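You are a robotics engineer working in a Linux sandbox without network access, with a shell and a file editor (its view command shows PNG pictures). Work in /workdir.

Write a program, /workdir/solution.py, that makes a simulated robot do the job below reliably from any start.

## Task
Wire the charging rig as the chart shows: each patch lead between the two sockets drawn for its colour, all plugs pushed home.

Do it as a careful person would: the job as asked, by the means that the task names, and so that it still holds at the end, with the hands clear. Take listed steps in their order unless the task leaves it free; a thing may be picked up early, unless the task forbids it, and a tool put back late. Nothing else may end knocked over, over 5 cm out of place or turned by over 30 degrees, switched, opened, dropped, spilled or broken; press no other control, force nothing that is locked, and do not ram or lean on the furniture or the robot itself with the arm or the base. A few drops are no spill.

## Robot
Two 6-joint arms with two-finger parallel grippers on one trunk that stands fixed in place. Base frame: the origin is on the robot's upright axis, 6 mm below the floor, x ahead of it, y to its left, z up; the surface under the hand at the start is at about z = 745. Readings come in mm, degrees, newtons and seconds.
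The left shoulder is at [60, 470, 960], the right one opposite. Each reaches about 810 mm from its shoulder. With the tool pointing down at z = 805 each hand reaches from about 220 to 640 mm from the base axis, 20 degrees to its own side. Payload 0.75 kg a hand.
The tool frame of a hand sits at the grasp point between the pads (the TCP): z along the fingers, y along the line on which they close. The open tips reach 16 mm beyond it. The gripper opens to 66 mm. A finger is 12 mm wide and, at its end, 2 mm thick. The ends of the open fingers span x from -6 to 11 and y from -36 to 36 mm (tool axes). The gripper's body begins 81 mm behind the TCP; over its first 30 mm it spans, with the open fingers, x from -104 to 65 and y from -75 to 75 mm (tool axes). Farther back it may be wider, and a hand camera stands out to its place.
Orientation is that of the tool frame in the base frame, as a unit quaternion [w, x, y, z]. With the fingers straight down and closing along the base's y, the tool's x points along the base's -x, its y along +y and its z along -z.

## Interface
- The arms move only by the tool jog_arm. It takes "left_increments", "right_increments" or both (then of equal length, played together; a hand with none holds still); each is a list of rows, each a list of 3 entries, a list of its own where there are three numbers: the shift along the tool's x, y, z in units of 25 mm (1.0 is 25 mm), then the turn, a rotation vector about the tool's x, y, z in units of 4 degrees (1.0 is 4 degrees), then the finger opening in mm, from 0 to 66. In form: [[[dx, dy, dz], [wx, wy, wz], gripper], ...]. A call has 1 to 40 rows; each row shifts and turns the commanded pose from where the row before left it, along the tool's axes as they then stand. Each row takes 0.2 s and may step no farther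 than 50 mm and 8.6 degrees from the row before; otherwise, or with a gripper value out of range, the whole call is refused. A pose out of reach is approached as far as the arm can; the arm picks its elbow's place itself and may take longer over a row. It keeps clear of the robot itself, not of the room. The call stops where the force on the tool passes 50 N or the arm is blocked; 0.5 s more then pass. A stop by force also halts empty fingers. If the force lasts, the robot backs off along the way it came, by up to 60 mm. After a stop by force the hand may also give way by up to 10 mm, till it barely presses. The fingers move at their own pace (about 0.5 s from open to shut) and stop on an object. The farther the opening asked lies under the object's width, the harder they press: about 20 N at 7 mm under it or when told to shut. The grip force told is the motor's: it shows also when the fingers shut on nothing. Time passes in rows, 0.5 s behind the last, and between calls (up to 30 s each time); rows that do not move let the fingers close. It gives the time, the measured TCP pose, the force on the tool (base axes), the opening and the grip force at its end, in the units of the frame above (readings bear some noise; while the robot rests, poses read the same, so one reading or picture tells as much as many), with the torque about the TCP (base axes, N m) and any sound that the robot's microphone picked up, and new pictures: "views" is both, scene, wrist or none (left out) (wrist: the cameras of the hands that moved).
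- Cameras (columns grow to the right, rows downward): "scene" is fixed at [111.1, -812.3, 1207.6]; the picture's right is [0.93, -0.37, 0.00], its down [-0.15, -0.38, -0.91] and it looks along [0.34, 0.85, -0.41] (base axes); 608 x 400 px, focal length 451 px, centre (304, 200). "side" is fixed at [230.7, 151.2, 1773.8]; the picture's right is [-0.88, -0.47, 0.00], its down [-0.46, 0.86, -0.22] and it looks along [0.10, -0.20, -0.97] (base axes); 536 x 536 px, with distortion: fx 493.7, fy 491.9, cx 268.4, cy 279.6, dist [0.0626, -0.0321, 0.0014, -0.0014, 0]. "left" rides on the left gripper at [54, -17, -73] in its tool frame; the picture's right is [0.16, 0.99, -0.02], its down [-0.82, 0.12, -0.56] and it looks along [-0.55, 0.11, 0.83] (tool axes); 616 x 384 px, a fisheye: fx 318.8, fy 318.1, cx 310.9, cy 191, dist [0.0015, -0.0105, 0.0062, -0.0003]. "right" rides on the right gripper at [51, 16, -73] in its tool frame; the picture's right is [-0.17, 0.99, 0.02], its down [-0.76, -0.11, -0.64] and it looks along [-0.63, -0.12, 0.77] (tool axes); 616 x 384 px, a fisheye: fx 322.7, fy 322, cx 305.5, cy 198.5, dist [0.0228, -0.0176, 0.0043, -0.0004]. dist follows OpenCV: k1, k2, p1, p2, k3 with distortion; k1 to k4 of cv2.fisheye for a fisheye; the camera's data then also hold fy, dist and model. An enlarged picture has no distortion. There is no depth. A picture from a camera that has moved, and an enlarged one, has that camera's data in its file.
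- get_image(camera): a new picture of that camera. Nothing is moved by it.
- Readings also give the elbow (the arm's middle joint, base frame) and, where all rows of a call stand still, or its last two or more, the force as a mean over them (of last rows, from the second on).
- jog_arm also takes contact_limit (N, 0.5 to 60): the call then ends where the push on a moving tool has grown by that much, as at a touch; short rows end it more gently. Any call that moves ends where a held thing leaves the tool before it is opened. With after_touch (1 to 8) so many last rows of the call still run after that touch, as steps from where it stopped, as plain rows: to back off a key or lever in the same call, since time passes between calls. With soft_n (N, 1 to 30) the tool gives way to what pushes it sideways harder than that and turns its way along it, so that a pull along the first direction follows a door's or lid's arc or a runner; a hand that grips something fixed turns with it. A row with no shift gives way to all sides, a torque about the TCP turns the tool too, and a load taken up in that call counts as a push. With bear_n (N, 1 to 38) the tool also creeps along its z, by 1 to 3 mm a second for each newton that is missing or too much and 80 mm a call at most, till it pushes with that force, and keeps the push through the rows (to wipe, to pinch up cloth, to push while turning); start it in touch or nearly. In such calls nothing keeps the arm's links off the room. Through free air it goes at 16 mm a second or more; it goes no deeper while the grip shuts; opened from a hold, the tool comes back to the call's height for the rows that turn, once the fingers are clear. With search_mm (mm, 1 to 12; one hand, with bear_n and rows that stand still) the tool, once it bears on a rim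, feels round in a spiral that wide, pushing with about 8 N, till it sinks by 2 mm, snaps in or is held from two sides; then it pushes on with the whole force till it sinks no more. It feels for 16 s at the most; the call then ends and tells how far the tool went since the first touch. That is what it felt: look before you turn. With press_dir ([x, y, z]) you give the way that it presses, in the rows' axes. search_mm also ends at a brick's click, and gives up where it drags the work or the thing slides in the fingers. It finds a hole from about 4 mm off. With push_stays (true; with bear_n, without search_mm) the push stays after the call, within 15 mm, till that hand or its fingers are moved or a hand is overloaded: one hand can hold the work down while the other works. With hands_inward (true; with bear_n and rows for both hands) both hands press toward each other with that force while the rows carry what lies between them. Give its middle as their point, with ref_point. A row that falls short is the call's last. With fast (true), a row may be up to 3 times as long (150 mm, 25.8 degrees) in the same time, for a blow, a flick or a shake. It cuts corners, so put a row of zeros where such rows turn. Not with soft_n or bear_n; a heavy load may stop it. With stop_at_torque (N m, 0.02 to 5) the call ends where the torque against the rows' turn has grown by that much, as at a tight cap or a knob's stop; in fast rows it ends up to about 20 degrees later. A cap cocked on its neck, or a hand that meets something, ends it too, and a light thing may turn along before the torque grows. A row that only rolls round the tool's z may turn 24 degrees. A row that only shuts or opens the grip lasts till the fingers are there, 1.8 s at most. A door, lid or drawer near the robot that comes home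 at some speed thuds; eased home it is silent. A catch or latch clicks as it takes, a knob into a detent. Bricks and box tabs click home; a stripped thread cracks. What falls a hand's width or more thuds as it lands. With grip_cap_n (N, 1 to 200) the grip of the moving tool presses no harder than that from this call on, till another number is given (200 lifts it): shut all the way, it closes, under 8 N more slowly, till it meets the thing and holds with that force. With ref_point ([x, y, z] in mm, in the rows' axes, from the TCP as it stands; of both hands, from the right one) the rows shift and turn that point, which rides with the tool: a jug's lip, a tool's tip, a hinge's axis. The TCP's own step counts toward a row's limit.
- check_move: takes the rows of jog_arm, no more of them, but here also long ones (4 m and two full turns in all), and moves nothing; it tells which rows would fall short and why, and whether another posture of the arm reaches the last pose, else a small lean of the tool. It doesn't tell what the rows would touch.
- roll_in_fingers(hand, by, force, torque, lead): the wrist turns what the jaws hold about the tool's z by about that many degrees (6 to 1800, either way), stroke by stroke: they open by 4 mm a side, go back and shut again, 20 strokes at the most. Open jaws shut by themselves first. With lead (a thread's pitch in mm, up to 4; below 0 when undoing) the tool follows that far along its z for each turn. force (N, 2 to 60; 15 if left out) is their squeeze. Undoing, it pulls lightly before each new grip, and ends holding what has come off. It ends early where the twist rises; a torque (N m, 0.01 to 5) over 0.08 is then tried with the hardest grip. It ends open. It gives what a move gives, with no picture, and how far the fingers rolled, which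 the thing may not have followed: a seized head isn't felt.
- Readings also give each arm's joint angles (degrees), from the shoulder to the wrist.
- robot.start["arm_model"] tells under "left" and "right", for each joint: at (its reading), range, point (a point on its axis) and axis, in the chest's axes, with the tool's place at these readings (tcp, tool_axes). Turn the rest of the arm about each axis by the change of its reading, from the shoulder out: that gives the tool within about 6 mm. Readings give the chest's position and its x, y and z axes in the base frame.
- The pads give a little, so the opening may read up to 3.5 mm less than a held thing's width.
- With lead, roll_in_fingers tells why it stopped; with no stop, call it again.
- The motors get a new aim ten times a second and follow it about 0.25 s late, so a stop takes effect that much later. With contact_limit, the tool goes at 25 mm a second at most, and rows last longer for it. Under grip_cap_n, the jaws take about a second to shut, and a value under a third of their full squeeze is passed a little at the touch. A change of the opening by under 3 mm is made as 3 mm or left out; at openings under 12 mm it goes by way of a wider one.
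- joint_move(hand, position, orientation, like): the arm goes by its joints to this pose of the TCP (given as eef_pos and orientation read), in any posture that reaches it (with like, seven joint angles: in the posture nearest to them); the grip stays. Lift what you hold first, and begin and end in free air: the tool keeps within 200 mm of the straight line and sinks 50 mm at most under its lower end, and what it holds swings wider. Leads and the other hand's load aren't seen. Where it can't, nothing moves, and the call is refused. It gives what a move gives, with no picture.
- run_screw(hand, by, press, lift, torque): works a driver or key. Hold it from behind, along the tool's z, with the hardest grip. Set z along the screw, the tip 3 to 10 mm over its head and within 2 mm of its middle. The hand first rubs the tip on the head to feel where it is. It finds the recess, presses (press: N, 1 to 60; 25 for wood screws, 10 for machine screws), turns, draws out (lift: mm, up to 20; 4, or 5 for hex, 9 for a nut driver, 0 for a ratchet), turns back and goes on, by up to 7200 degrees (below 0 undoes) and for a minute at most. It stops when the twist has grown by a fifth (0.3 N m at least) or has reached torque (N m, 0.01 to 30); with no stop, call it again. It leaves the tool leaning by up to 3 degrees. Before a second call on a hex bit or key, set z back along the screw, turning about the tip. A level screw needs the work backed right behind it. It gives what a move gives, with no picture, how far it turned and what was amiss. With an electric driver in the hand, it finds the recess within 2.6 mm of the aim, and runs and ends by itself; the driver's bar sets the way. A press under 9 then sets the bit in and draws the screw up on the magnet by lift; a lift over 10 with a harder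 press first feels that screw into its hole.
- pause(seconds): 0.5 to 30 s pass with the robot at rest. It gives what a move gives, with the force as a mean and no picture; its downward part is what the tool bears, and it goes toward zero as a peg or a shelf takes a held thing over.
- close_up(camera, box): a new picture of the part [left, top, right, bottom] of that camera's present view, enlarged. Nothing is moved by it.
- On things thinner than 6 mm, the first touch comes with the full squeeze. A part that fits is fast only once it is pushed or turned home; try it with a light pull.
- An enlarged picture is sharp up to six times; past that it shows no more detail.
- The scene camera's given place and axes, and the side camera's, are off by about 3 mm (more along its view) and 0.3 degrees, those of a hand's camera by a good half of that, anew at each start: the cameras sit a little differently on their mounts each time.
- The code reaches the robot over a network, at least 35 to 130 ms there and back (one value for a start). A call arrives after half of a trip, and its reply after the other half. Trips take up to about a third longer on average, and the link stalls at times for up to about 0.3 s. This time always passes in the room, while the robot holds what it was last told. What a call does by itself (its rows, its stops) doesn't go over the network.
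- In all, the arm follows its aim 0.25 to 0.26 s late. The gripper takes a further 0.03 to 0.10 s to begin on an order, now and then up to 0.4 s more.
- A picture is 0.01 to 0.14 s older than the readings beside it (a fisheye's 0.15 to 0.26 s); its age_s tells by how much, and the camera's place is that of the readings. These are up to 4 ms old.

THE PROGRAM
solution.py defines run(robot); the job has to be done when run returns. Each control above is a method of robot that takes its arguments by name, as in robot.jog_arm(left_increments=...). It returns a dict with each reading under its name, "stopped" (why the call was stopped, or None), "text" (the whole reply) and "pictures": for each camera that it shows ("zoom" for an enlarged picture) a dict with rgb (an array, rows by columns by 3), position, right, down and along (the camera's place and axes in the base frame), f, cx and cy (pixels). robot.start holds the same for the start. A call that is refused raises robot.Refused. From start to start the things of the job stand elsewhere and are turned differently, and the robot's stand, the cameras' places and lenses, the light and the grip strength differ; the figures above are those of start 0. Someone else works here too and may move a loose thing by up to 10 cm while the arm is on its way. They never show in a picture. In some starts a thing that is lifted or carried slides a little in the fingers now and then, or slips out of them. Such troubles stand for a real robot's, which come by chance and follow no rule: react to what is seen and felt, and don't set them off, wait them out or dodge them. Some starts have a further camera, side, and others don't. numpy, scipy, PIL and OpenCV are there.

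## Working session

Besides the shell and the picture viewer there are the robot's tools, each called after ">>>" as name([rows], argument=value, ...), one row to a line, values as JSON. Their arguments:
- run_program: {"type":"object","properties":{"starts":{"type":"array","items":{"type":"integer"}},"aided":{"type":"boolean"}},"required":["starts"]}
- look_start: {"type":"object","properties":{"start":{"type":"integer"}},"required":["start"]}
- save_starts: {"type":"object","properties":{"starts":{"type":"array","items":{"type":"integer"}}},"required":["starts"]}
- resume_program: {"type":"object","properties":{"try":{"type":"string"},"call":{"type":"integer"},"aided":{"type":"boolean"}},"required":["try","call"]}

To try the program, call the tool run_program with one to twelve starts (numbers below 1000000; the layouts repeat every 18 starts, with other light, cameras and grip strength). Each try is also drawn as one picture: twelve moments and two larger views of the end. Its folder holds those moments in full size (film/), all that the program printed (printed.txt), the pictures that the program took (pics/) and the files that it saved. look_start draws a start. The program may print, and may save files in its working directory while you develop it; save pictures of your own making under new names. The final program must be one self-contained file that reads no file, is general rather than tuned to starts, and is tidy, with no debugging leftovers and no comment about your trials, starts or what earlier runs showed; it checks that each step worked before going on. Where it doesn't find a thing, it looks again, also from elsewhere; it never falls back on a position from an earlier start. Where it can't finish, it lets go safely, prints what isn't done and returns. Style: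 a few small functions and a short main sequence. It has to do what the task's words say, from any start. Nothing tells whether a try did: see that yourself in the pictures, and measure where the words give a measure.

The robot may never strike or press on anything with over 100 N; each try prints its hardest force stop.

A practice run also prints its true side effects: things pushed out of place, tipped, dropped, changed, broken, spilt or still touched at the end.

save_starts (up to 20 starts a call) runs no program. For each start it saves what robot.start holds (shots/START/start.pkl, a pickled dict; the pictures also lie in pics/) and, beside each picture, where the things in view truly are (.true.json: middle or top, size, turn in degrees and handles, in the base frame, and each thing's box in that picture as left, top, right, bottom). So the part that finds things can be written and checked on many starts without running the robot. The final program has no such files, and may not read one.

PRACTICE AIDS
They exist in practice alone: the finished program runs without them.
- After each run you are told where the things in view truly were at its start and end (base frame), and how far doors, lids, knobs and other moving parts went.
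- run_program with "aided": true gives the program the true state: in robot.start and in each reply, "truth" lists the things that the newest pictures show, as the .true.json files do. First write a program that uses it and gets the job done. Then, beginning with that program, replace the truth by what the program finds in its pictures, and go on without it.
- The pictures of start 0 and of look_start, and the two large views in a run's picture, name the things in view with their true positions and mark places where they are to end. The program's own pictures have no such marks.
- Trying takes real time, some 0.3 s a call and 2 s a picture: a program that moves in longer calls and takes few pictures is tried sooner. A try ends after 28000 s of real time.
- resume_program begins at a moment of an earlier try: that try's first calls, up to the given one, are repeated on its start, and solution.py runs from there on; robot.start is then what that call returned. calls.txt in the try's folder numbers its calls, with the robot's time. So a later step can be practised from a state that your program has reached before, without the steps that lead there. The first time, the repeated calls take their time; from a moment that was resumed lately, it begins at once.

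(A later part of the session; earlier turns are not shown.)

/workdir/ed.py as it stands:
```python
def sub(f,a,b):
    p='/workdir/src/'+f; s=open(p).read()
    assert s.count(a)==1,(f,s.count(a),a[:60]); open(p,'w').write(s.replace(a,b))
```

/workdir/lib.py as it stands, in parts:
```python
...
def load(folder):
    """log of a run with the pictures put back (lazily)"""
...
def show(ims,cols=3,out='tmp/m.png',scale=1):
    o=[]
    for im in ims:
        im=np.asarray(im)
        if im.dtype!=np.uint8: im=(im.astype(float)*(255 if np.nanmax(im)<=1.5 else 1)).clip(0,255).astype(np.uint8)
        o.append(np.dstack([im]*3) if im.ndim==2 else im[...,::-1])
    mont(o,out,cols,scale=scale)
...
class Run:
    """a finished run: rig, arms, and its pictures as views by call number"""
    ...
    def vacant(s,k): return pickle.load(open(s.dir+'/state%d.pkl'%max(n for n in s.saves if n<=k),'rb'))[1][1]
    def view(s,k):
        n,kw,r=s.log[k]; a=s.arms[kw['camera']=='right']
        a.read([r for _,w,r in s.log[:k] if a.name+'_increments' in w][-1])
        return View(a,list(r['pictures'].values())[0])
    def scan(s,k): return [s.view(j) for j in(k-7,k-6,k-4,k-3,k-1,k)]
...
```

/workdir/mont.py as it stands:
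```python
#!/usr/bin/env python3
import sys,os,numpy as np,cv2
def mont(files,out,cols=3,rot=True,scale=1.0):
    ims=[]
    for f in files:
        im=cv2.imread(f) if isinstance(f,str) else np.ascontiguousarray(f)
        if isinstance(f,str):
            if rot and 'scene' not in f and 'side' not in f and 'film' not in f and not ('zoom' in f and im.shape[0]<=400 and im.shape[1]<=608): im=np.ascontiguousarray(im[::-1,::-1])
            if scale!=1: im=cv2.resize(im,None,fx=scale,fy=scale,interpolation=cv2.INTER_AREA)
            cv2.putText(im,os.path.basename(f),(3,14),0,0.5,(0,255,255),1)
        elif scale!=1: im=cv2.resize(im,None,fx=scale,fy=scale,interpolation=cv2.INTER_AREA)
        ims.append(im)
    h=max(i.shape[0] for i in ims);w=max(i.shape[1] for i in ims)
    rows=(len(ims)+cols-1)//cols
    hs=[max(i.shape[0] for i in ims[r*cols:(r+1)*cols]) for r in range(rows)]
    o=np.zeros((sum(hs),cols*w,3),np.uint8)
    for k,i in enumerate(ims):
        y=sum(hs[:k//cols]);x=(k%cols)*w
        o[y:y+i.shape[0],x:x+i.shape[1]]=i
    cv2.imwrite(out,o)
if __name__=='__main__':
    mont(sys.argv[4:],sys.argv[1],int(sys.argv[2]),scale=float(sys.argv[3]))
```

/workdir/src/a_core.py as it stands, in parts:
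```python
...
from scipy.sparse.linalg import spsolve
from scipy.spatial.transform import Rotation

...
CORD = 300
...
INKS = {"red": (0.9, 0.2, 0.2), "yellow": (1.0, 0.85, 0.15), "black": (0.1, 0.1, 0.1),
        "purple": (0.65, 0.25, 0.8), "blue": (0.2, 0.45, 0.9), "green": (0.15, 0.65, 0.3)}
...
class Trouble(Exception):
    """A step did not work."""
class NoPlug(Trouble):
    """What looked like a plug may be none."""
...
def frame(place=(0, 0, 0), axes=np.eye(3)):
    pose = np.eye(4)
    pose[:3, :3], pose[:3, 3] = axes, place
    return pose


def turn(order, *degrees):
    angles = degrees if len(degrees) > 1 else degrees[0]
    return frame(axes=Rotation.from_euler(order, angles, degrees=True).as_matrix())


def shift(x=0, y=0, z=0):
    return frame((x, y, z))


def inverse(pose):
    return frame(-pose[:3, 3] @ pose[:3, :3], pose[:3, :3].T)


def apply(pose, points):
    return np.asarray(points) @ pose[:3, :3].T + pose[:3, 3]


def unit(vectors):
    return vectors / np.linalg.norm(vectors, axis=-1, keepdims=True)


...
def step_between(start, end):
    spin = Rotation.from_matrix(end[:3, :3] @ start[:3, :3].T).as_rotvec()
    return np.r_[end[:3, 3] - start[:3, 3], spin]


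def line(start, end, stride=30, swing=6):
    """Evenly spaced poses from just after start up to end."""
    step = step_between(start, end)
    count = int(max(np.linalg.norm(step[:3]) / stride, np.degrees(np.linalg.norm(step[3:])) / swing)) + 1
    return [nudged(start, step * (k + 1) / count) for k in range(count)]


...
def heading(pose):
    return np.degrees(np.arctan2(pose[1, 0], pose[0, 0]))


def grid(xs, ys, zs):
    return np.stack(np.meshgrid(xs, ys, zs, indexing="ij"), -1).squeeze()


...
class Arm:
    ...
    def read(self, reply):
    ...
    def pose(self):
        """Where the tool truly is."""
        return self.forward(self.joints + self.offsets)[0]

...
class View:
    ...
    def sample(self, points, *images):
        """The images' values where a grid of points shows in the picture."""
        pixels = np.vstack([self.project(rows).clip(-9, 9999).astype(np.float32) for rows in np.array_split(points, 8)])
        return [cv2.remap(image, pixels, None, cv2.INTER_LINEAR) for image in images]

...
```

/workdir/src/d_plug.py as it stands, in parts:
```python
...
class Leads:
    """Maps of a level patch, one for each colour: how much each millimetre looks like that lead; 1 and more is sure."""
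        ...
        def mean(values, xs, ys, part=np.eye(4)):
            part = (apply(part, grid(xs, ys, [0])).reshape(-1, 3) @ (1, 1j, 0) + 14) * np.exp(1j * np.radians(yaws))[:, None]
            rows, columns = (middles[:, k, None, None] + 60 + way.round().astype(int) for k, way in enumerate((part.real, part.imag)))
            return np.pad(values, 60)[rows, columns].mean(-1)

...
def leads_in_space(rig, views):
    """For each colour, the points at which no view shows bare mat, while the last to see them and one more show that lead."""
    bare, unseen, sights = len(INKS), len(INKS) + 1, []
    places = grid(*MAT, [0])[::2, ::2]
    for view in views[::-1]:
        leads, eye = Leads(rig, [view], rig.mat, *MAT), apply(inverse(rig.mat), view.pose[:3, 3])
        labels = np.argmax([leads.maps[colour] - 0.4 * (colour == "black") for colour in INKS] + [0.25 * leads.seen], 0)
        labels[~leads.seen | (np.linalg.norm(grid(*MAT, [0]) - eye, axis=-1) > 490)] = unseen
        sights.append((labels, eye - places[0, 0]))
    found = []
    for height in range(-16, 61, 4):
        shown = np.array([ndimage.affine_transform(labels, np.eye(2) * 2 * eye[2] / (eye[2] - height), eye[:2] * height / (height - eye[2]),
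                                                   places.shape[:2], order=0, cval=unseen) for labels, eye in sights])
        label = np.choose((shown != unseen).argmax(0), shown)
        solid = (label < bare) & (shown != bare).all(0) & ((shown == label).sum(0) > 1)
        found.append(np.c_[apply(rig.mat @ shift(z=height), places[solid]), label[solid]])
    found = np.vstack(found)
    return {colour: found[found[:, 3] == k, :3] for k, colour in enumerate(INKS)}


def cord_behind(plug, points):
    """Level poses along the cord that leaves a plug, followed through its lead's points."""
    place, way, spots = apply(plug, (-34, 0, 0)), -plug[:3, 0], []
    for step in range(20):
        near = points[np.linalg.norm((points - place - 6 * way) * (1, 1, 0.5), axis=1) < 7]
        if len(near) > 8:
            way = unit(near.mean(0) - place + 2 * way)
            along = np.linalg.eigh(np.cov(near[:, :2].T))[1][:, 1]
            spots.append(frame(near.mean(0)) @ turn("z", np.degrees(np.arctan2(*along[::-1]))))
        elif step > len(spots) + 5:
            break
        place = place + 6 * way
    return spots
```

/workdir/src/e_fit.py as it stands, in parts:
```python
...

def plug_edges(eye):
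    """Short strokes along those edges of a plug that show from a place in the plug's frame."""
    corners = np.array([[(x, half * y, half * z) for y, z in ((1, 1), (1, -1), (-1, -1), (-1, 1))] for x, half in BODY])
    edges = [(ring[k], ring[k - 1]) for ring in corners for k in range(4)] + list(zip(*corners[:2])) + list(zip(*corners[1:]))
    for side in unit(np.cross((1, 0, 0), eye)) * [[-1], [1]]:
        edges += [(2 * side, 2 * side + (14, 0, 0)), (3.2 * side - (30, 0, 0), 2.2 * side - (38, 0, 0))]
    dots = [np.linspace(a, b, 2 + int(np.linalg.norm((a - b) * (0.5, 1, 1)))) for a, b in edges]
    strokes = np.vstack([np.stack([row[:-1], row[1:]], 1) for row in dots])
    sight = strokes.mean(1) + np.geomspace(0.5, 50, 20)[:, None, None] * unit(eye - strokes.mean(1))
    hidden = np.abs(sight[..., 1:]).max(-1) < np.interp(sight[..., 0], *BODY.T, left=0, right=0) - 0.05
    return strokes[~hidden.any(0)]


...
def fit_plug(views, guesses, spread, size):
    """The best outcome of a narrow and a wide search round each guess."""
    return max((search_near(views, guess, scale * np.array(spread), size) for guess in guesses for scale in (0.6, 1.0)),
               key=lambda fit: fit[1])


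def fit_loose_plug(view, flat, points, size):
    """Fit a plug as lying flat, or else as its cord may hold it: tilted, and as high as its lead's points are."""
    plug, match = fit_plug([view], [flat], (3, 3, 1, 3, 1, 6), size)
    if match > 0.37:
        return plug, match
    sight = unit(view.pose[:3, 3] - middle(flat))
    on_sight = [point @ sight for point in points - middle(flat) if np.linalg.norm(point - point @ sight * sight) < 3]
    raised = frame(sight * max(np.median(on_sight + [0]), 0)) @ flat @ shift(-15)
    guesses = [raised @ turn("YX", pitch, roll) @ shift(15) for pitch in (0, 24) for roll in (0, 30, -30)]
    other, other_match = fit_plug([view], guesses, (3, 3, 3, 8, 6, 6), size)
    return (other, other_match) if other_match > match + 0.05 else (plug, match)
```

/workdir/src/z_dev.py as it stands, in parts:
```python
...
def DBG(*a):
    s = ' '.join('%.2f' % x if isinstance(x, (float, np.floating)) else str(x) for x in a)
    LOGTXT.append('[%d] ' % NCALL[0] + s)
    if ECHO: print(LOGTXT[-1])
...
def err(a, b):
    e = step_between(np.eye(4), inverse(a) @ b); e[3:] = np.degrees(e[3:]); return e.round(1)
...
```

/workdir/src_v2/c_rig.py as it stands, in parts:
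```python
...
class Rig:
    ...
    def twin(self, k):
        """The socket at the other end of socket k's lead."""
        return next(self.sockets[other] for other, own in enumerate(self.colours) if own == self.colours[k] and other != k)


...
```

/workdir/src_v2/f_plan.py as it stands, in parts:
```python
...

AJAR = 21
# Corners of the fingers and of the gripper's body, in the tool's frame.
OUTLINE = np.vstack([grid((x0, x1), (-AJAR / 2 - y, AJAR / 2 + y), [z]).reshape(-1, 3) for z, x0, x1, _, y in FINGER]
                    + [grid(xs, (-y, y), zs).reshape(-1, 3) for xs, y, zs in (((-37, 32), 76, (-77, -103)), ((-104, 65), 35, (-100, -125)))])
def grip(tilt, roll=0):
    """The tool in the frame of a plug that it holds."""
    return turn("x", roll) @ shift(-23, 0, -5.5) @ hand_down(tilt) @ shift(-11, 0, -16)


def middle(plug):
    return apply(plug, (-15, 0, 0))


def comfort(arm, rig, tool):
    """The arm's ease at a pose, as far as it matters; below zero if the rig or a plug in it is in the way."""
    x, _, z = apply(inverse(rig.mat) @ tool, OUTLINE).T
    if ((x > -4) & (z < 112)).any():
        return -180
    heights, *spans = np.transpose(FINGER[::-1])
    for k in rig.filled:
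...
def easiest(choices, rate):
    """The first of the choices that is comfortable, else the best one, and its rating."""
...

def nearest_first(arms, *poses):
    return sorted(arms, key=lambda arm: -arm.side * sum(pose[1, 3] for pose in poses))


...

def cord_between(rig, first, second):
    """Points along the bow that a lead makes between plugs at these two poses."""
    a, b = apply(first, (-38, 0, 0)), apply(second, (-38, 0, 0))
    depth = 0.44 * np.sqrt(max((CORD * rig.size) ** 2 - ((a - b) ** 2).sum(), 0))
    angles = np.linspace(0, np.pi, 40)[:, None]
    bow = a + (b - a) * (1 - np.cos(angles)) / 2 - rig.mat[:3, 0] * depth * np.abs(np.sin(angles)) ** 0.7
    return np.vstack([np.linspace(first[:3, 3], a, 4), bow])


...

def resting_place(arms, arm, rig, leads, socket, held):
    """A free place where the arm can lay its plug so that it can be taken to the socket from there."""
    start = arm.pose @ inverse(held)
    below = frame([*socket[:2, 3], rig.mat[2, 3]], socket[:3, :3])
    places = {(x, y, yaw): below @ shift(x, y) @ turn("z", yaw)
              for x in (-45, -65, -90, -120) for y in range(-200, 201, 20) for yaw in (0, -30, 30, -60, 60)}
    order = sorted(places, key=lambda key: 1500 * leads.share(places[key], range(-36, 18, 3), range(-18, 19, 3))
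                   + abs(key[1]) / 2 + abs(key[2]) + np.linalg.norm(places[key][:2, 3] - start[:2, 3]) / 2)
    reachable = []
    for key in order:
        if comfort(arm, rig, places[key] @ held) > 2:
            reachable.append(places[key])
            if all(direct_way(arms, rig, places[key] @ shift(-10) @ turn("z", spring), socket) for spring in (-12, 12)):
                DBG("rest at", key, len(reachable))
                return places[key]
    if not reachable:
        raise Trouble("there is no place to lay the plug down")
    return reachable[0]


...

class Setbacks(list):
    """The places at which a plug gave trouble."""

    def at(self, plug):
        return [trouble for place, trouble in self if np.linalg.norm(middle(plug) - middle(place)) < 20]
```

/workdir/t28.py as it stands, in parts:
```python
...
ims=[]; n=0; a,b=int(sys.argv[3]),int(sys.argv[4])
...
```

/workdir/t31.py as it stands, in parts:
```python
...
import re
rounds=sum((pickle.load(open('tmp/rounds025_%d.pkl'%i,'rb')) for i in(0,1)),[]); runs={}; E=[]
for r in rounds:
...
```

```bash
cd /workdir && python - <<'E'
from ed import sub
s=open('src/e_fit.py').read()
s=s[:s.index('def fit_loose_plug')]+'''def fit_loose_plug(views, guess, spread, size, rises, pitches):
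    """Fit a plug near the guess, or else as its cord may hold it: tilted, and raised toward the first camera."""
    plug, match = fit_plug(views, [guess], spread, size)
    if match > 0.43 - 0.06 * len(views):
        return plug, match
    sight = unit(views[0].pose[:3, 3] - middle(guess))
    guesses = [frame(rise * sight) @ guess @ shift(-15) @ turn("YX", pitch, roll) @ shift(15)
               for rise in rises for pitch in pitches for roll in (0, 30, -30)]
    other, other_match = fit_plug(views, guesses, (3, 3, 3, 8, 6, 6), size)
    return (other, other_match) if other_match > match + 0.07 else (plug, match)
'''
s=s.replace('''def plug_edges(eye):''','''def middle(plug):
    return apply(plug, (-15, 0, 0))


def upright(plug):
    """The plug without its roll, as the closing fingers will turn it."""
    return plug @ turn("x", -np.degrees(np.arctan2(plug[2, 1], plug[2, 2])))


def plug_edges(eye):''')
open('src/e_fit.py','w').write(s)

s=open('src/f_plan.py').read()
s=s.replace('''def middle(plug):
    return apply(plug, (-15, 0, 0))


''','')
s=s.replace('AJAR = 21\n','AJAR = 21\nNARROW = 15\n')
a=s.index('def nearest_first'); b=s.index('def cord_between')
s=s[:a]+'''def way_in(arm, rig, tool, others, opening=AJAR):
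    """How far aside the fingers must come down to push hanging cords off their goal; None if they cannot get there."""
    tips = frame(apply(tool, (5, 0, 16))) @ turn("z", heading(tool))
    points = apply(inverse(tips), others)
    points = points[np.linalg.norm(points[:, :2], axis=1) < 70]

    def beneath(place, margin):
        return points[(np.abs(points - place)[:, :2] < (6 + margin, opening / 2 + 3 + margin)).all(1), 2]

    if len(beneath(0, 1)) < 8:
        return np.zeros(3)
    if np.percentile(beneath(0, 1), 35) > opening - 6:
        for distance, bearing in itertools.product(range(6, 43, 4), (90, -90, 120, -120, 60, -60, 0, 180)):
            place = apply(turn("z", bearing), (distance, 0, 0))
            if len(beneath(place, 4)) < 4 and comfort(arm, rig, frame(tips[:3, :3] @ place + (0, 0, 12)) @ tool) > -3:
                return tips[:3, :3] @ place
    return None


def access(arm, rig, tool, others, opening=AJAR):
    """The comfort at a grip; below zero if other leads are in the way."""
    rating = comfort(arm, rig, tool)
    return -180 if rating > 0 and way_in(arm, rig, tool, others, opening) is None else rating


def nearest_first(arms, *poses):
    return sorted(arms, key=lambda arm: -arm.side * sum(pose[1, 3] for pose in poses))


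def seat_for(arm, rig, socket, held):
    """The socket, rolled about its axis as suits the arm, and the comfort there."""
    return easiest([socket @ turn("x", -roll * arm.side) for roll in (0, 12, 24)],
                   lambda seat: min(comfort(arm, rig, seat @ shift(back) @ held) for back in (0, -35)))


def direct_way(arms, rig, plug, socket, others=np.zeros((0, 3))):
    """An arm and a grip that can both take the plug and put it into the socket, or None."""
    def rate(way):
        taking = access(way[0], rig, plug @ way[1], others)
        return taking if taking < 0 else min(taking, seat_for(way[0], rig, socket, way[1])[1])

    way, rating = easiest([(arm, grip(tilt)) for arm in nearest_first(arms, plug, socket) for tilt in (26, 22, 18, 32, 40)], rate)
    return way if rating > 0 else None


def any_way(arms, rig, plug, others=np.zeros((0, 3))):
    """An arm and a grip that can at least take the plug, or None."""
    ways = [(arm, shift(ahead) @ grip(tilt)) for ahead in (0, 13) for tilt in (15, 5, 25, -5, 35, 45, -20) for arm in arms]
    way, rating = easiest(ways, lambda way: access(way[0], rig, plug @ way[1], others))
    return way if rating > 0 else None


def cord_grip(arm, rig, spots, others):
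    """The tool at the first of these spots on a cord at which it can pinch it."""
    for spot in spots:
        spot = shift(z=max(rig.mat[2, 3] - spot[2, 3], -3)) @ spot
        tools = [spot @ turn("z", yaw) @ shift(17) @ grip(tilt, roll) for roll in (0, -15, 15) for tilt in (0, 15, -15) for yaw in (0, 180)]
        tool, rating = easiest(tools, lambda tool: access(arm, rig, tool, others, NARROW))
        if rating > 0:
            return shift(z=spot[2, 3] - 6 * rig.size - apply(tool, OUTLINE)[:, 2].min()) @ tool
    raise NoPlug("the hand cannot take the lead where it lies")


'''+s[b:]
a=s.index('def resting_place'); b=s.index('class Setbacks')
s=s[:a]+'''def resting_place(arms, arm, rig, k, held, others):
    """A free place where the arm can lay its plug so that it can be taken to socket k from there."""
    socket, start, crowd = rig.sockets[k], arm.pose @ inverse(held), cKDTree(others[:, :2])
    tethered = len(rig.vacant(rig.colours[k])) == 1

    def cost(place):
        crowding = crowd.query_ball_point(apply(place, grid((-35, -18, 0), [0], [0]))[:, :2], 22, return_length=True).sum()
        _, aside, _, _, _, turned = np.abs(step_between(socket, place))
        stretch = np.linalg.norm(apply(place, (-38, 0, 0)) - apply(rig.twin(k), (-38, 0, 0))) - 0.7 * CORD
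        return (20 * np.sqrt(crowding) + aside / 2 + np.degrees(turned) + np.linalg.norm(middle(place) - middle(start)) / 2
                + 20 * tethered * max(stretch, 0))

    places = [shift(z=rig.mat[2, 3] - socket[2, 3]) @ socket @ shift(x, y) @ turn("z", yaw)
              for x in (-50, -70, -95, -120, -145) for y in range(-210, 211, 15) for yaw in (0, -30, 30, -60, 60, -90, 90)]
    reachable = []
    for place in sorted(places, key=cost):
        if abs(middle(inverse(rig.mat) @ place)[1]) < 350 and comfort(arm, rig, place @ held) > 2:
            reachable.append(place)
            if all(direct_way(arms, rig, place @ shift(-10) @ turn("z", spring), socket) for spring in (-12, 12)):
                DBG("rest at", err(rig.mat, place), len(reachable), cost(place))
                return place
    if not reachable:
        raise Trouble("there is no place to lay the plug down")
    return reachable[0]


def way_out(plug, others):
    """The shift that draws a plug back from under the cords that cross it."""
    x, y, z = apply(inverse(plug), others).T
    crossing = x[(x > -30) & (x < 22) & (np.abs(y) < 8) & (z > 2)]
    return -np.r_[plug[:2, 0], 0] * (min(26 - crossing.min(), 40) if len(crossing) >= 8 else 0)


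'''+s[b:]
open('src/f_plan.py','w').write(s)
sub('a_core.py','from scipy.spatial.transform','from scipy.spatial import cKDTree\nfrom scipy.spatial.transform')
sub('d_plug.py','place, way, spots = apply(plug, (-34, 0, 0)), -plug[:3, 0], []\n    for step in range(20):','place, way, spots = apply(plug, (-39, 0, 0)), -plug[:3, 0], []\n    for step in range(40):')
sub('d_plug.py','''            along = np.linalg.eigh(np.cov(near[:, :2].T))[1][:, 1]
            spots.append(frame(near.mean(0)) @ turn("z", np.degrees(np.arctan2(*along[::-1]))))
''','''            along = (((near - near.mean(0)) @ (1, 1j, 0)) ** 2).sum()
            spots.append(frame(near.mean(0)) @ turn("z", np.angle(along, deg=True) / 2))
''')
E
cat > t32.py <<'E'
from lib import *
import re
rounds=sum((pickle.load(open('tmp/rounds025_%d.pkl'%i,'rb')) for i in(0,1)),[]); runs={}; ims=[]; n=0
for r in rounds:
    R=runs.get(r['run']) or runs.setdefault(r['run'],Run(r['run'])); rig=R.rig; rig.filled=R.vacant(r['k']); top=R.view(r['k']-1); arm=top.arm
    plug=upright(r['fit']); P=r['P']; others=np.vstack([p for c,p in P.items() if c!=r['colour']])
    l=apply(inverse(plug),others); others=others[~((l[:,0]>-2)&(l[:,0]<20)&(np.abs(l[:,1])<3.5))]
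    d=direct_way([arm],rig,plug,rig.sockets[r['sock']],others); w=d or any_way([arm],rig,plug,others); d0=direct_way([arm],rig,plug,rig.sockets[r['sock']])
    spots=cord_behind(plug,P[r['colour']]); op=AJAR
    try: tool=plug@w[1] if w else cord_grip(arm,rig,spots[:18],others); op=AJAR if w else NARROW; wi=way_in(arm,rig,tool,others,op)
    except Trouble: tool=None; wi=np.zeros(3)
    wo=way_out(plug,others); bad=bool(re.search('TROUBLE|tug',r['text'])) or 'push 37' in r['text']
    ymax=max([abs(apply(inverse(rig.mat),s[:3,3])[1]) for s in spots]+[0])
    if ymax>395: print(r['tag'],r['colour'],len(spots),'ymax %.0f'%ymax,len(rig.vacant(r['colour'])))
    if (not w or (d0 and not d) or wi.any() or wo.any()) and bad==(sys.argv[1]=='bad'):
        im=np.full((250,190,3),200,np.uint8); px=lambda p:tuple((np.array([95,60])-1.6*apply(inverse(plug),p)[1::-1]).astype(int).tolist())
        for p,c in sorted(((p,c) for c in P for p in P[c][np.linalg.norm(P[c]-middle(plug),axis=1)<130]),key=lambda t:t[0][2]):
            cv2.circle(im,px(p*(1,1,0)+(0,0,plug[2,3])),2,(np.array(INKS[c])*153+(100 if p[2]-rig.mat[2,3]>=13 else 0)).tolist(),-1)
        cv2.rectangle(im,(85,60),(105,108),(255,255,255)); im[0]=im[:,0]=0
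        for s in spots: cv2.line(im,px(apply(s,(-2,0,0))),px(apply(s,(2,0,0))),(255,255,255))
        if tool is not None:
            for o,col in((wi,(0,255,255)),(0,(255,0,0))):
                for y in(-1,1): cv2.line(im,px(o+apply(tool,(-1,y*(op/2+1.5),16))),px(o+apply(tool,(11,y*(op/2+1.5),16))),col,3)
        cv2.putText(im,'%s %s out%d'%(r['tag'],'D' if d else 'R' if w else 'P',np.linalg.norm(wo)),(3,243),0,.5,(200,0,0),1); ims.append(im)
print(len(ims)); show(ims[:50],10)
E
python t32.py good
```

```text
180:504 yellow 38 ymax 413 2
33:164 yellow 40 ymax 403 2
29:157 yellow 33 ymax 435 2
32:487 yellow 37 ymax 409 2Traceback (most recent call last):
  File "/workdir/t32.py", line 23, in <module>
    for y in(-1,1): cv2.line(im,px(o+apply(tool,(-1,y*(op/2+1.5),16))),px(o+apply(tool,(11,y*(op/2+1.5),16))),col,3)
                                   ~^~~~~~~~~~~~~~~~~~~~~~~~~~~~~~~~~
TypeError: unsupported operand type(s) for +: 'NoneType' and 'float'
```

View /workdir/tmp/m.png

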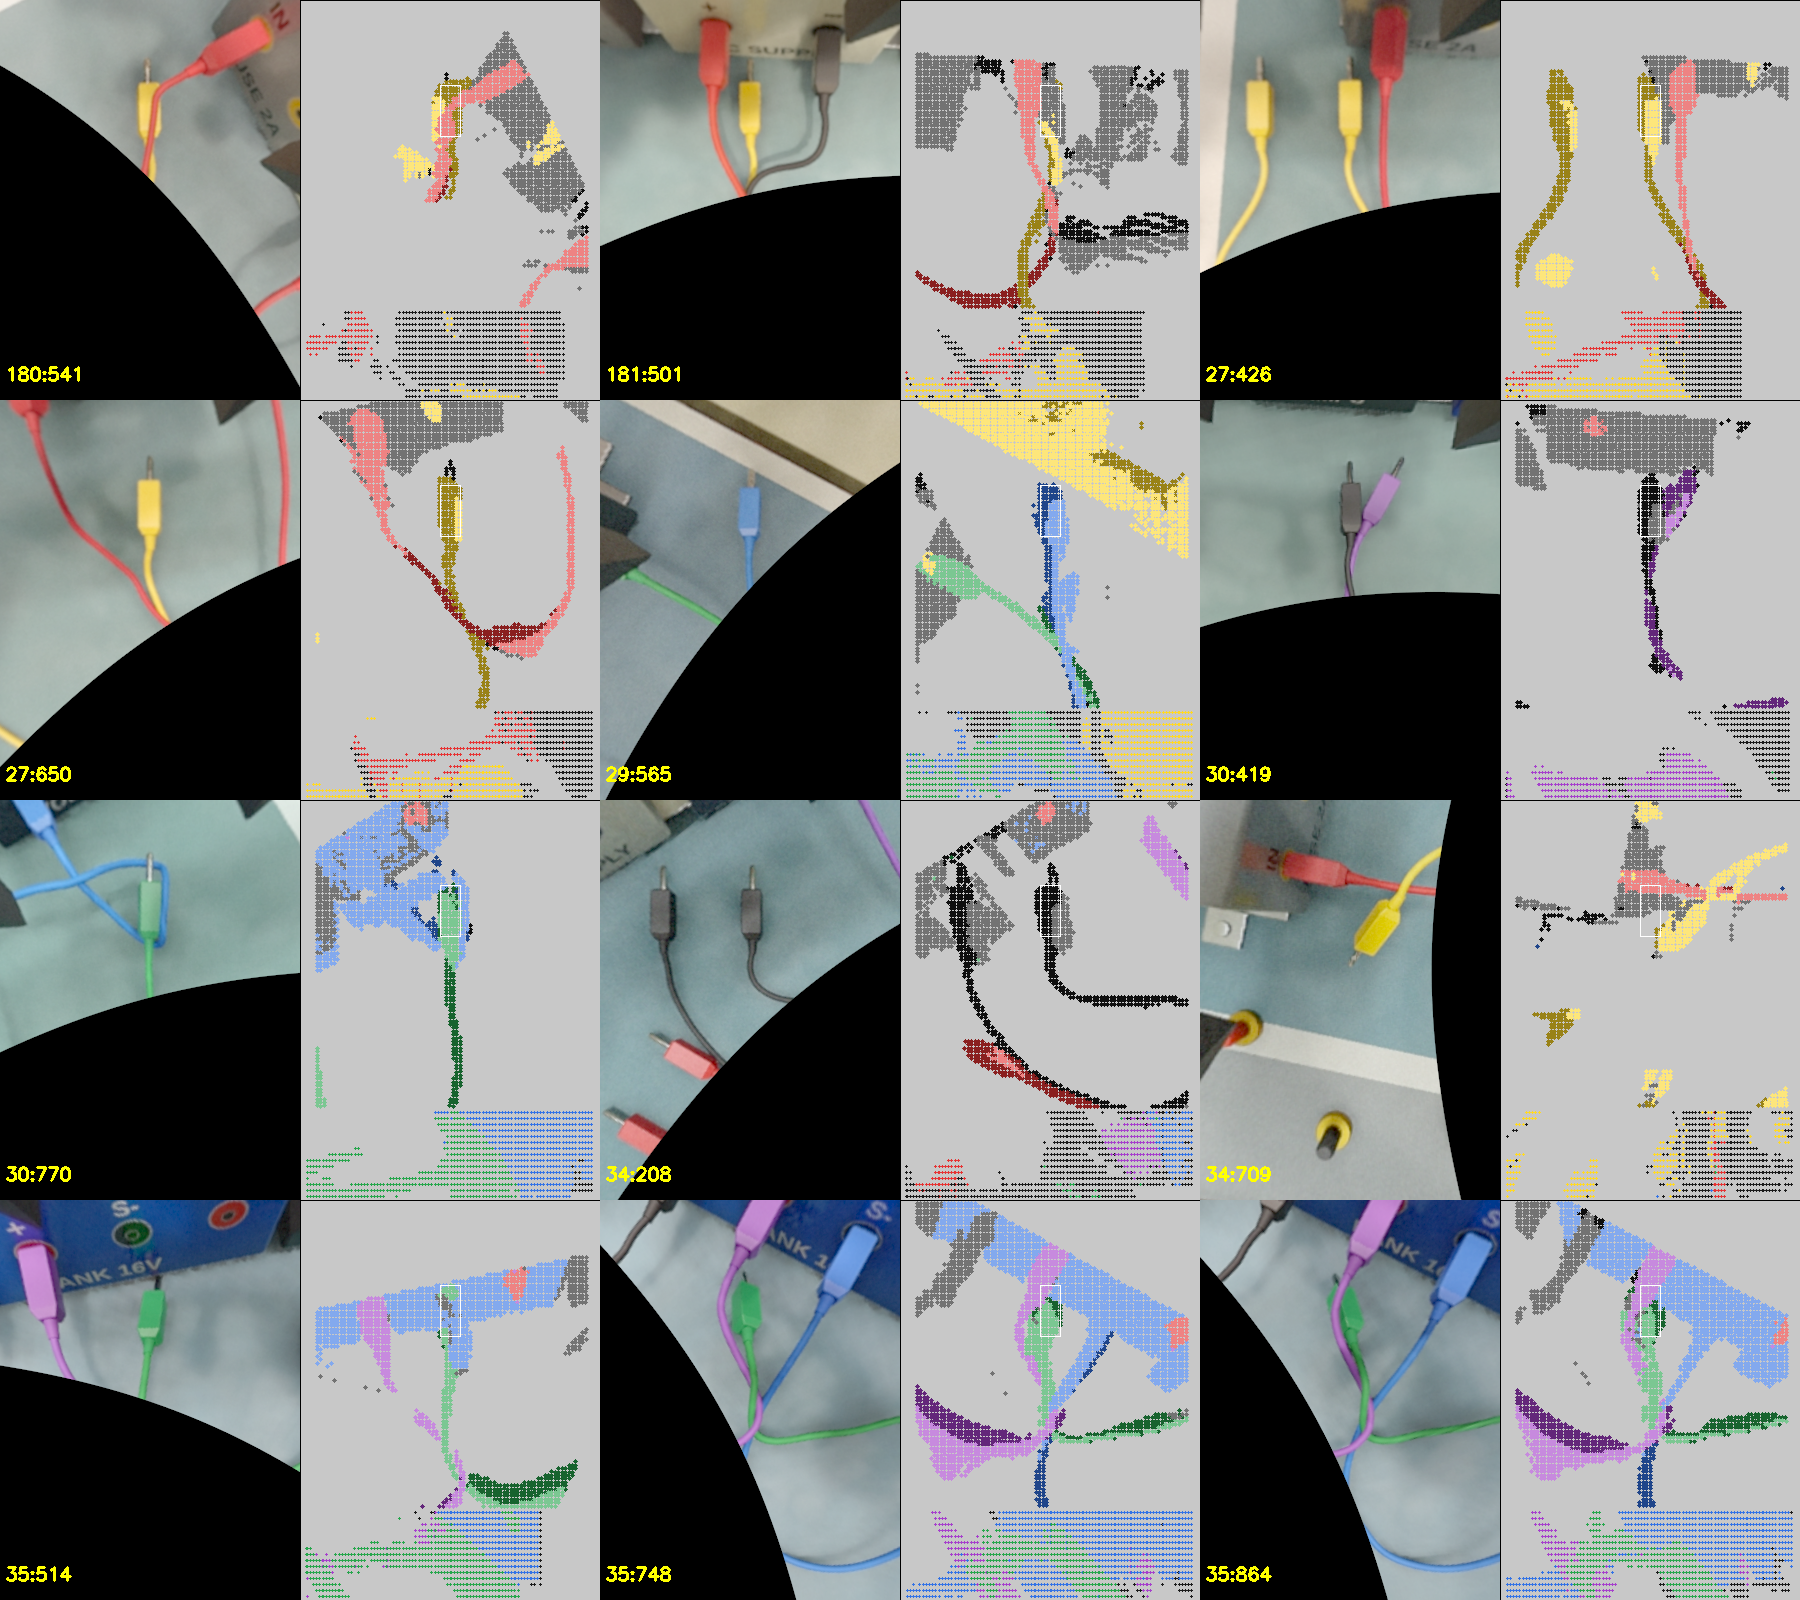

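```bash
cd /workdir && python - <<'E'
from ed import sub
sub('f_plan.py','''        spot = shift(z=max(rig.mat[2, 3] - spot[2, 3], -3)) @ spot
        tools = [spot @ turn("z", yaw) @ shift(17) @ grip(tilt, roll) for roll in (0, -15, 15) for tilt in (0, 15, -15) for yaw in (0, 180)]
        tool, rating = easiest(tools, lambda tool: access(arm, rig, tool, others, NARROW))
        if rating > 0:
            return shift(z=spot[2, 3] - 6 * rig.size - apply(tool, OUTLINE)[:, 2].min()) @ tool
''','''        depth = max(spot[2, 3] - 9, rig.mat[2, 3] - 6 * rig.size)
        tools = [spot @ turn("z", yaw) @ shift(17) @ grip(tilt, roll) for roll in (0, -15, 15) for tilt in (0, 15, -15) for yaw in (0, 180)]
        tool, rating = easiest([shift(z=depth - apply(tool, OUTLINE)[:, 2].min()) @ tool for tool in tools],
                               lambda tool: access(arm, rig, tool, others, NARROW))
        if rating > 0:
            return tool
''')
E
time python t32.py good
```

```text
180:504 yellow 38 ymax 413 2
33:164 yellow 40 ymax 403 2
29:157 yellow 33 ymax 435 2
32:487 yellow 37 ymax 409 2
43
real	0m14.326s
user	0m14.271s
sys	0m0.146s
```

View /workdir/tmp/m.png

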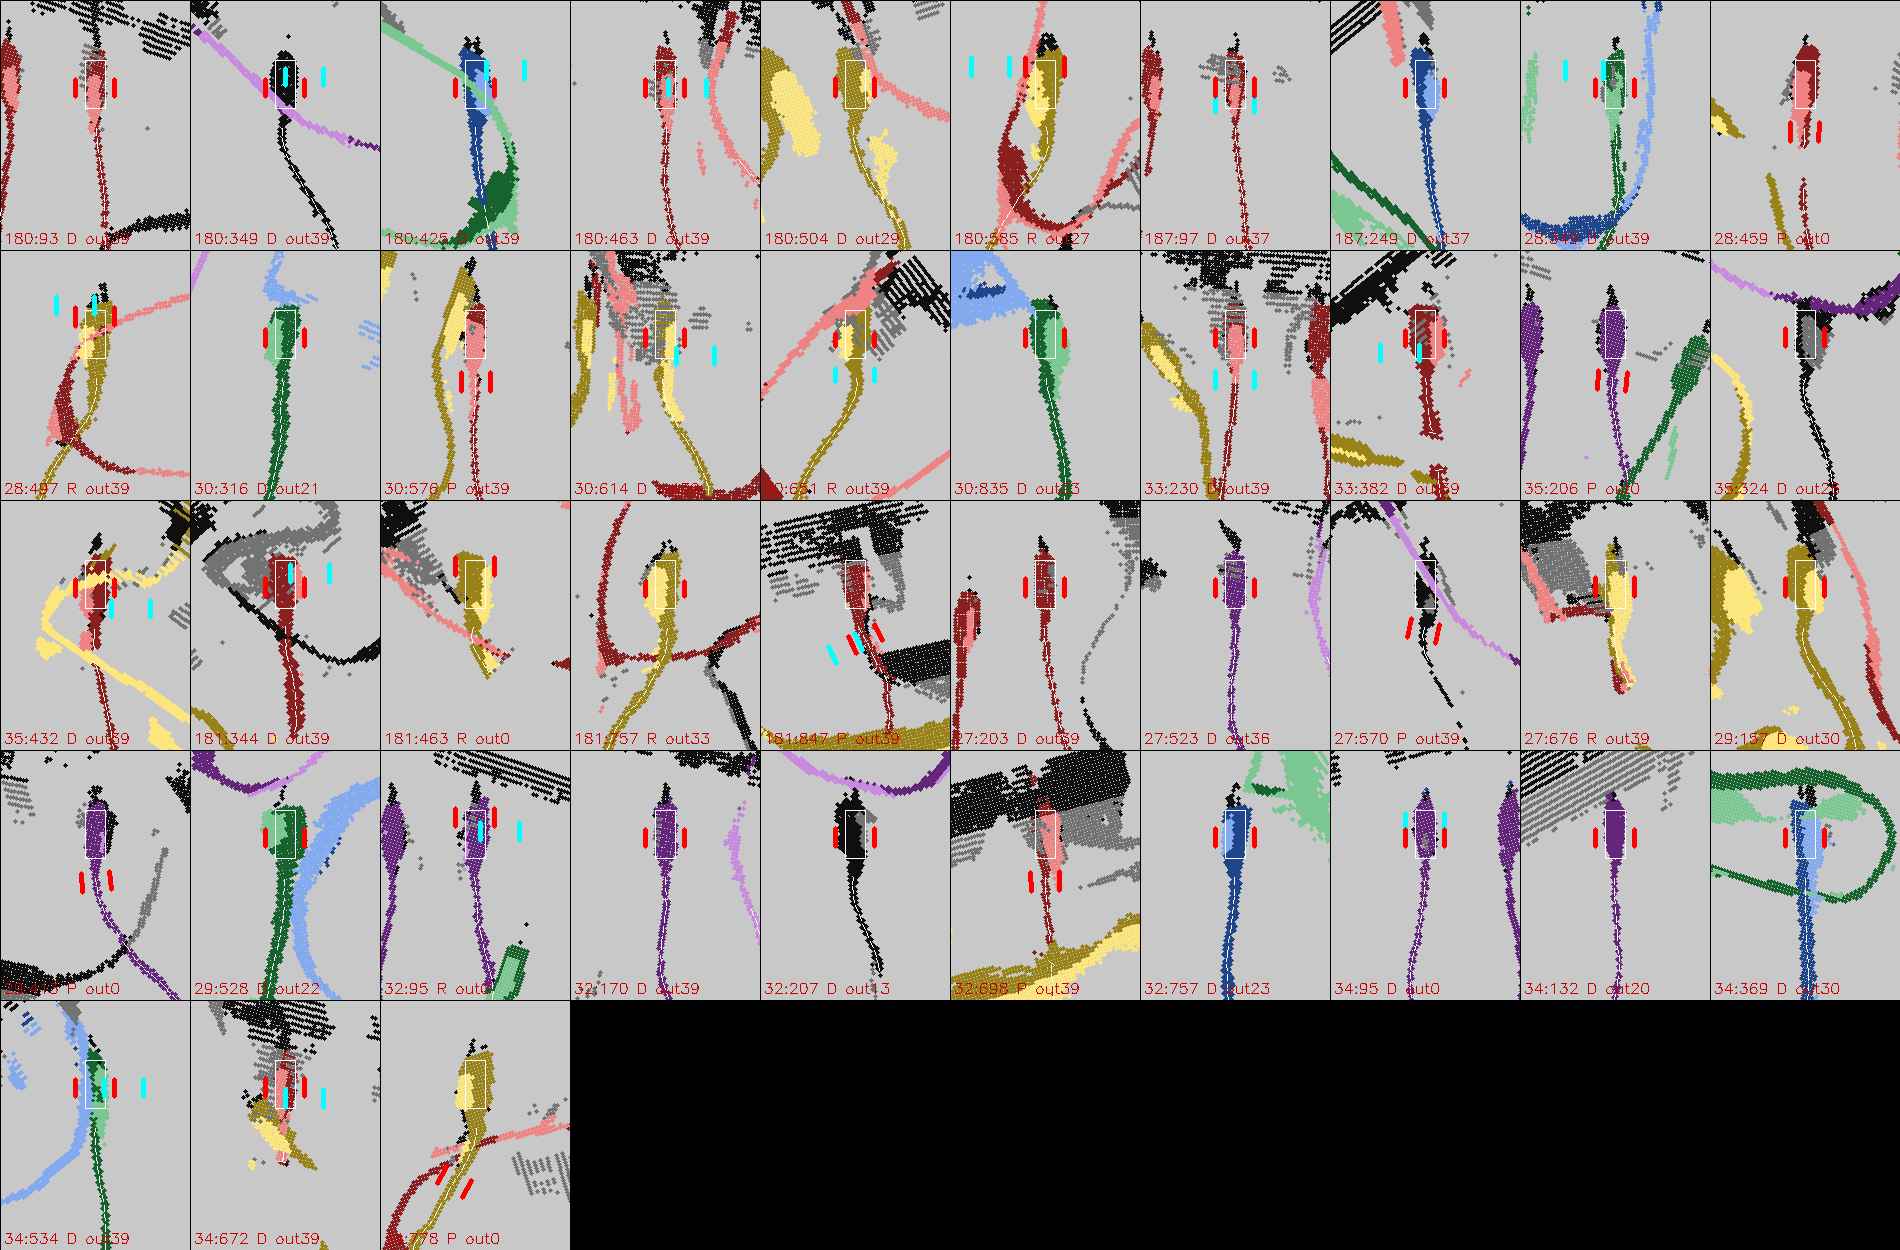

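```bash
cd /workdir && cat > t33.py <<'E'
from lib import *
rounds={r['tag']:r for i in(0,1) for r in pickle.load(open('tmp/rounds025_%d.pkl'%i,'rb'))}; ims=[]
for tag in sys.argv[1:]:
    r=rounds[tag]; R=Run(r['run']); plug=r['fit']; P=frame((*plug[:2,3],R.rig.mat[2,3]),R.rig.mat[:3,:3])
    V=[R.view(r['k']-1)]+sorted(R.scan(max(s for s in R.scans if s<r['k'])),key=lambda v:np.linalg.norm(v.pose[:3,3]-plug[:3,3]))[:1]
    for v in V:
        L=Leads(R.rig,[v],R.rig.mat,*MAT); area=apply(P,grid(np.arange(60,-90,-.65),np.arange(75,-75,-.65),[0]))
        ims.append((np.sqrt(v.sample(area,v.rgb)[0]/255.)*255).astype(np.uint8))
        m=ndimage.map_coordinates(L.maps['black'],np.moveaxis(apply(inverse(L.corner),area),-1,0)[:2],order=1)
        ims.append(cv2.applyColorMap((m*85).astype(np.uint8),cv2.COLORMAP_JET)[...,::-1])
show(ims,8)
E
python t33.py 30:614 187:97 35:206 181:344 27:676 32:698 27:570 29:416 2>&1 | tail -3
```

```text
    r=rounds[tag]; R=Run(r['run']); plug=r['fit']; P=frame((*plug[:2,3],R.rig.mat[2,3]),R.rig.mat[:3,:3])
      ~~~~~~^^^^^
KeyError: '29:416'
```

```bash
cd /workdir && python t33.py 30:614 187:97 35:206 181:344 27:676 32:698 27:570 28:459 2>&1 | tail -3; ls -l --time-style=full-iso tmp/m.png
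```

```text
-rw-r--r-- 1 agent agent 1281179 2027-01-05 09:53:13.783707540 +0000 tmp/m.png
```

View /workdir/tmp/m.png

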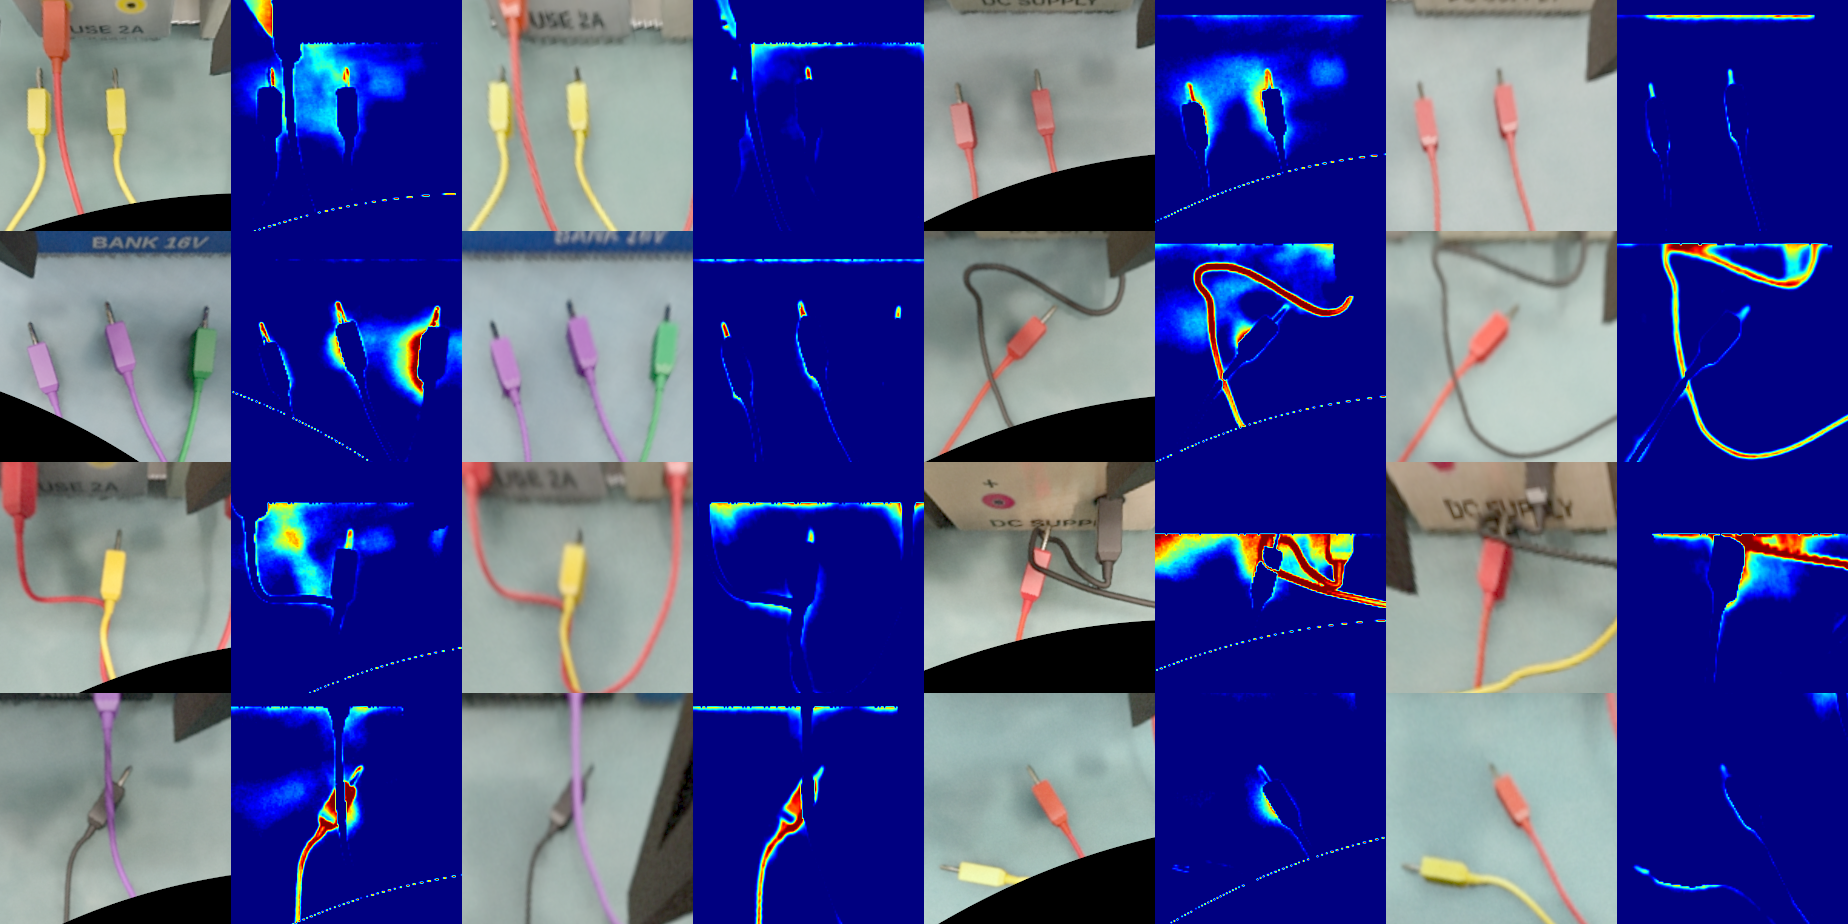

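```bash
cd /workdir && python - <<'E'
from ed import sub
sub('d_plug.py','''        labels = np.argmax([leads.maps[colour] - 0.4 * (colour == "black") for colour in INKS] + [0.25 * leads.seen], 0)
''','''        shadow = 0.3 if sights else 0.9
        leads.maps["black"] = cv2.morphologyEx(leads.maps["black"], cv2.MORPH_OPEN, np.ones((3, 3))) - shadow
        labels = np.argmax([leads.maps[colour] for colour in INKS] + [0.25 * leads.seen], 0)
''')
sub('d_plug.py','((shown == label).sum(0) > 1)','(2 * (shown == label).sum(0) > np.maximum((shown != unseen).sum(0), 2))')
sub('d_plug.py','while the last to see them and one more show that lead','while most show that lead, the last among them')
E
cat > t34.py <<'E'
from lib import *
f='tmp/rounds025_%s.pkl'%sys.argv[1]; rounds=pickle.load(open(f,'rb')); runs={}
for r in rounds:
    R=runs.get(r['run']) or runs.setdefault(r['run'],Run(r['run']))
    r['P']={c:p.astype(np.float32) for c,p in leads_in_space(R.rig,R.scan(max(s for s in R.scans if s<r['k']))+[R.view(r['k']-1)]).items()}
pickle.dump(rounds,open(f,'wb'))
E
export OMP_NUM_THREADS=1 OPENBLAS_NUM_THREADS=1; (python t34.py 0 & python t34.py 1; wait); python t32.py good
```

```text
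180:504 yellow 38 ymax 413 2
33:164 yellow 40 ymax 403 2
29:157 yellow 33 ymax 435 2
32:487 yellow 37 ymax 410 2
20
```

```bash
cd /workdir && cp tmp/m.png tmp/good.png && python t32.py bad | tail -1 && python -c "
import cv2,numpy as np; a,b=cv2.imread('tmp/good.png'),cv2.imread('tmp/m.png'); cv2.imwrite('tmp/m1.png',np.vstack([a,b[:1000]]))"
```

```text
54
```

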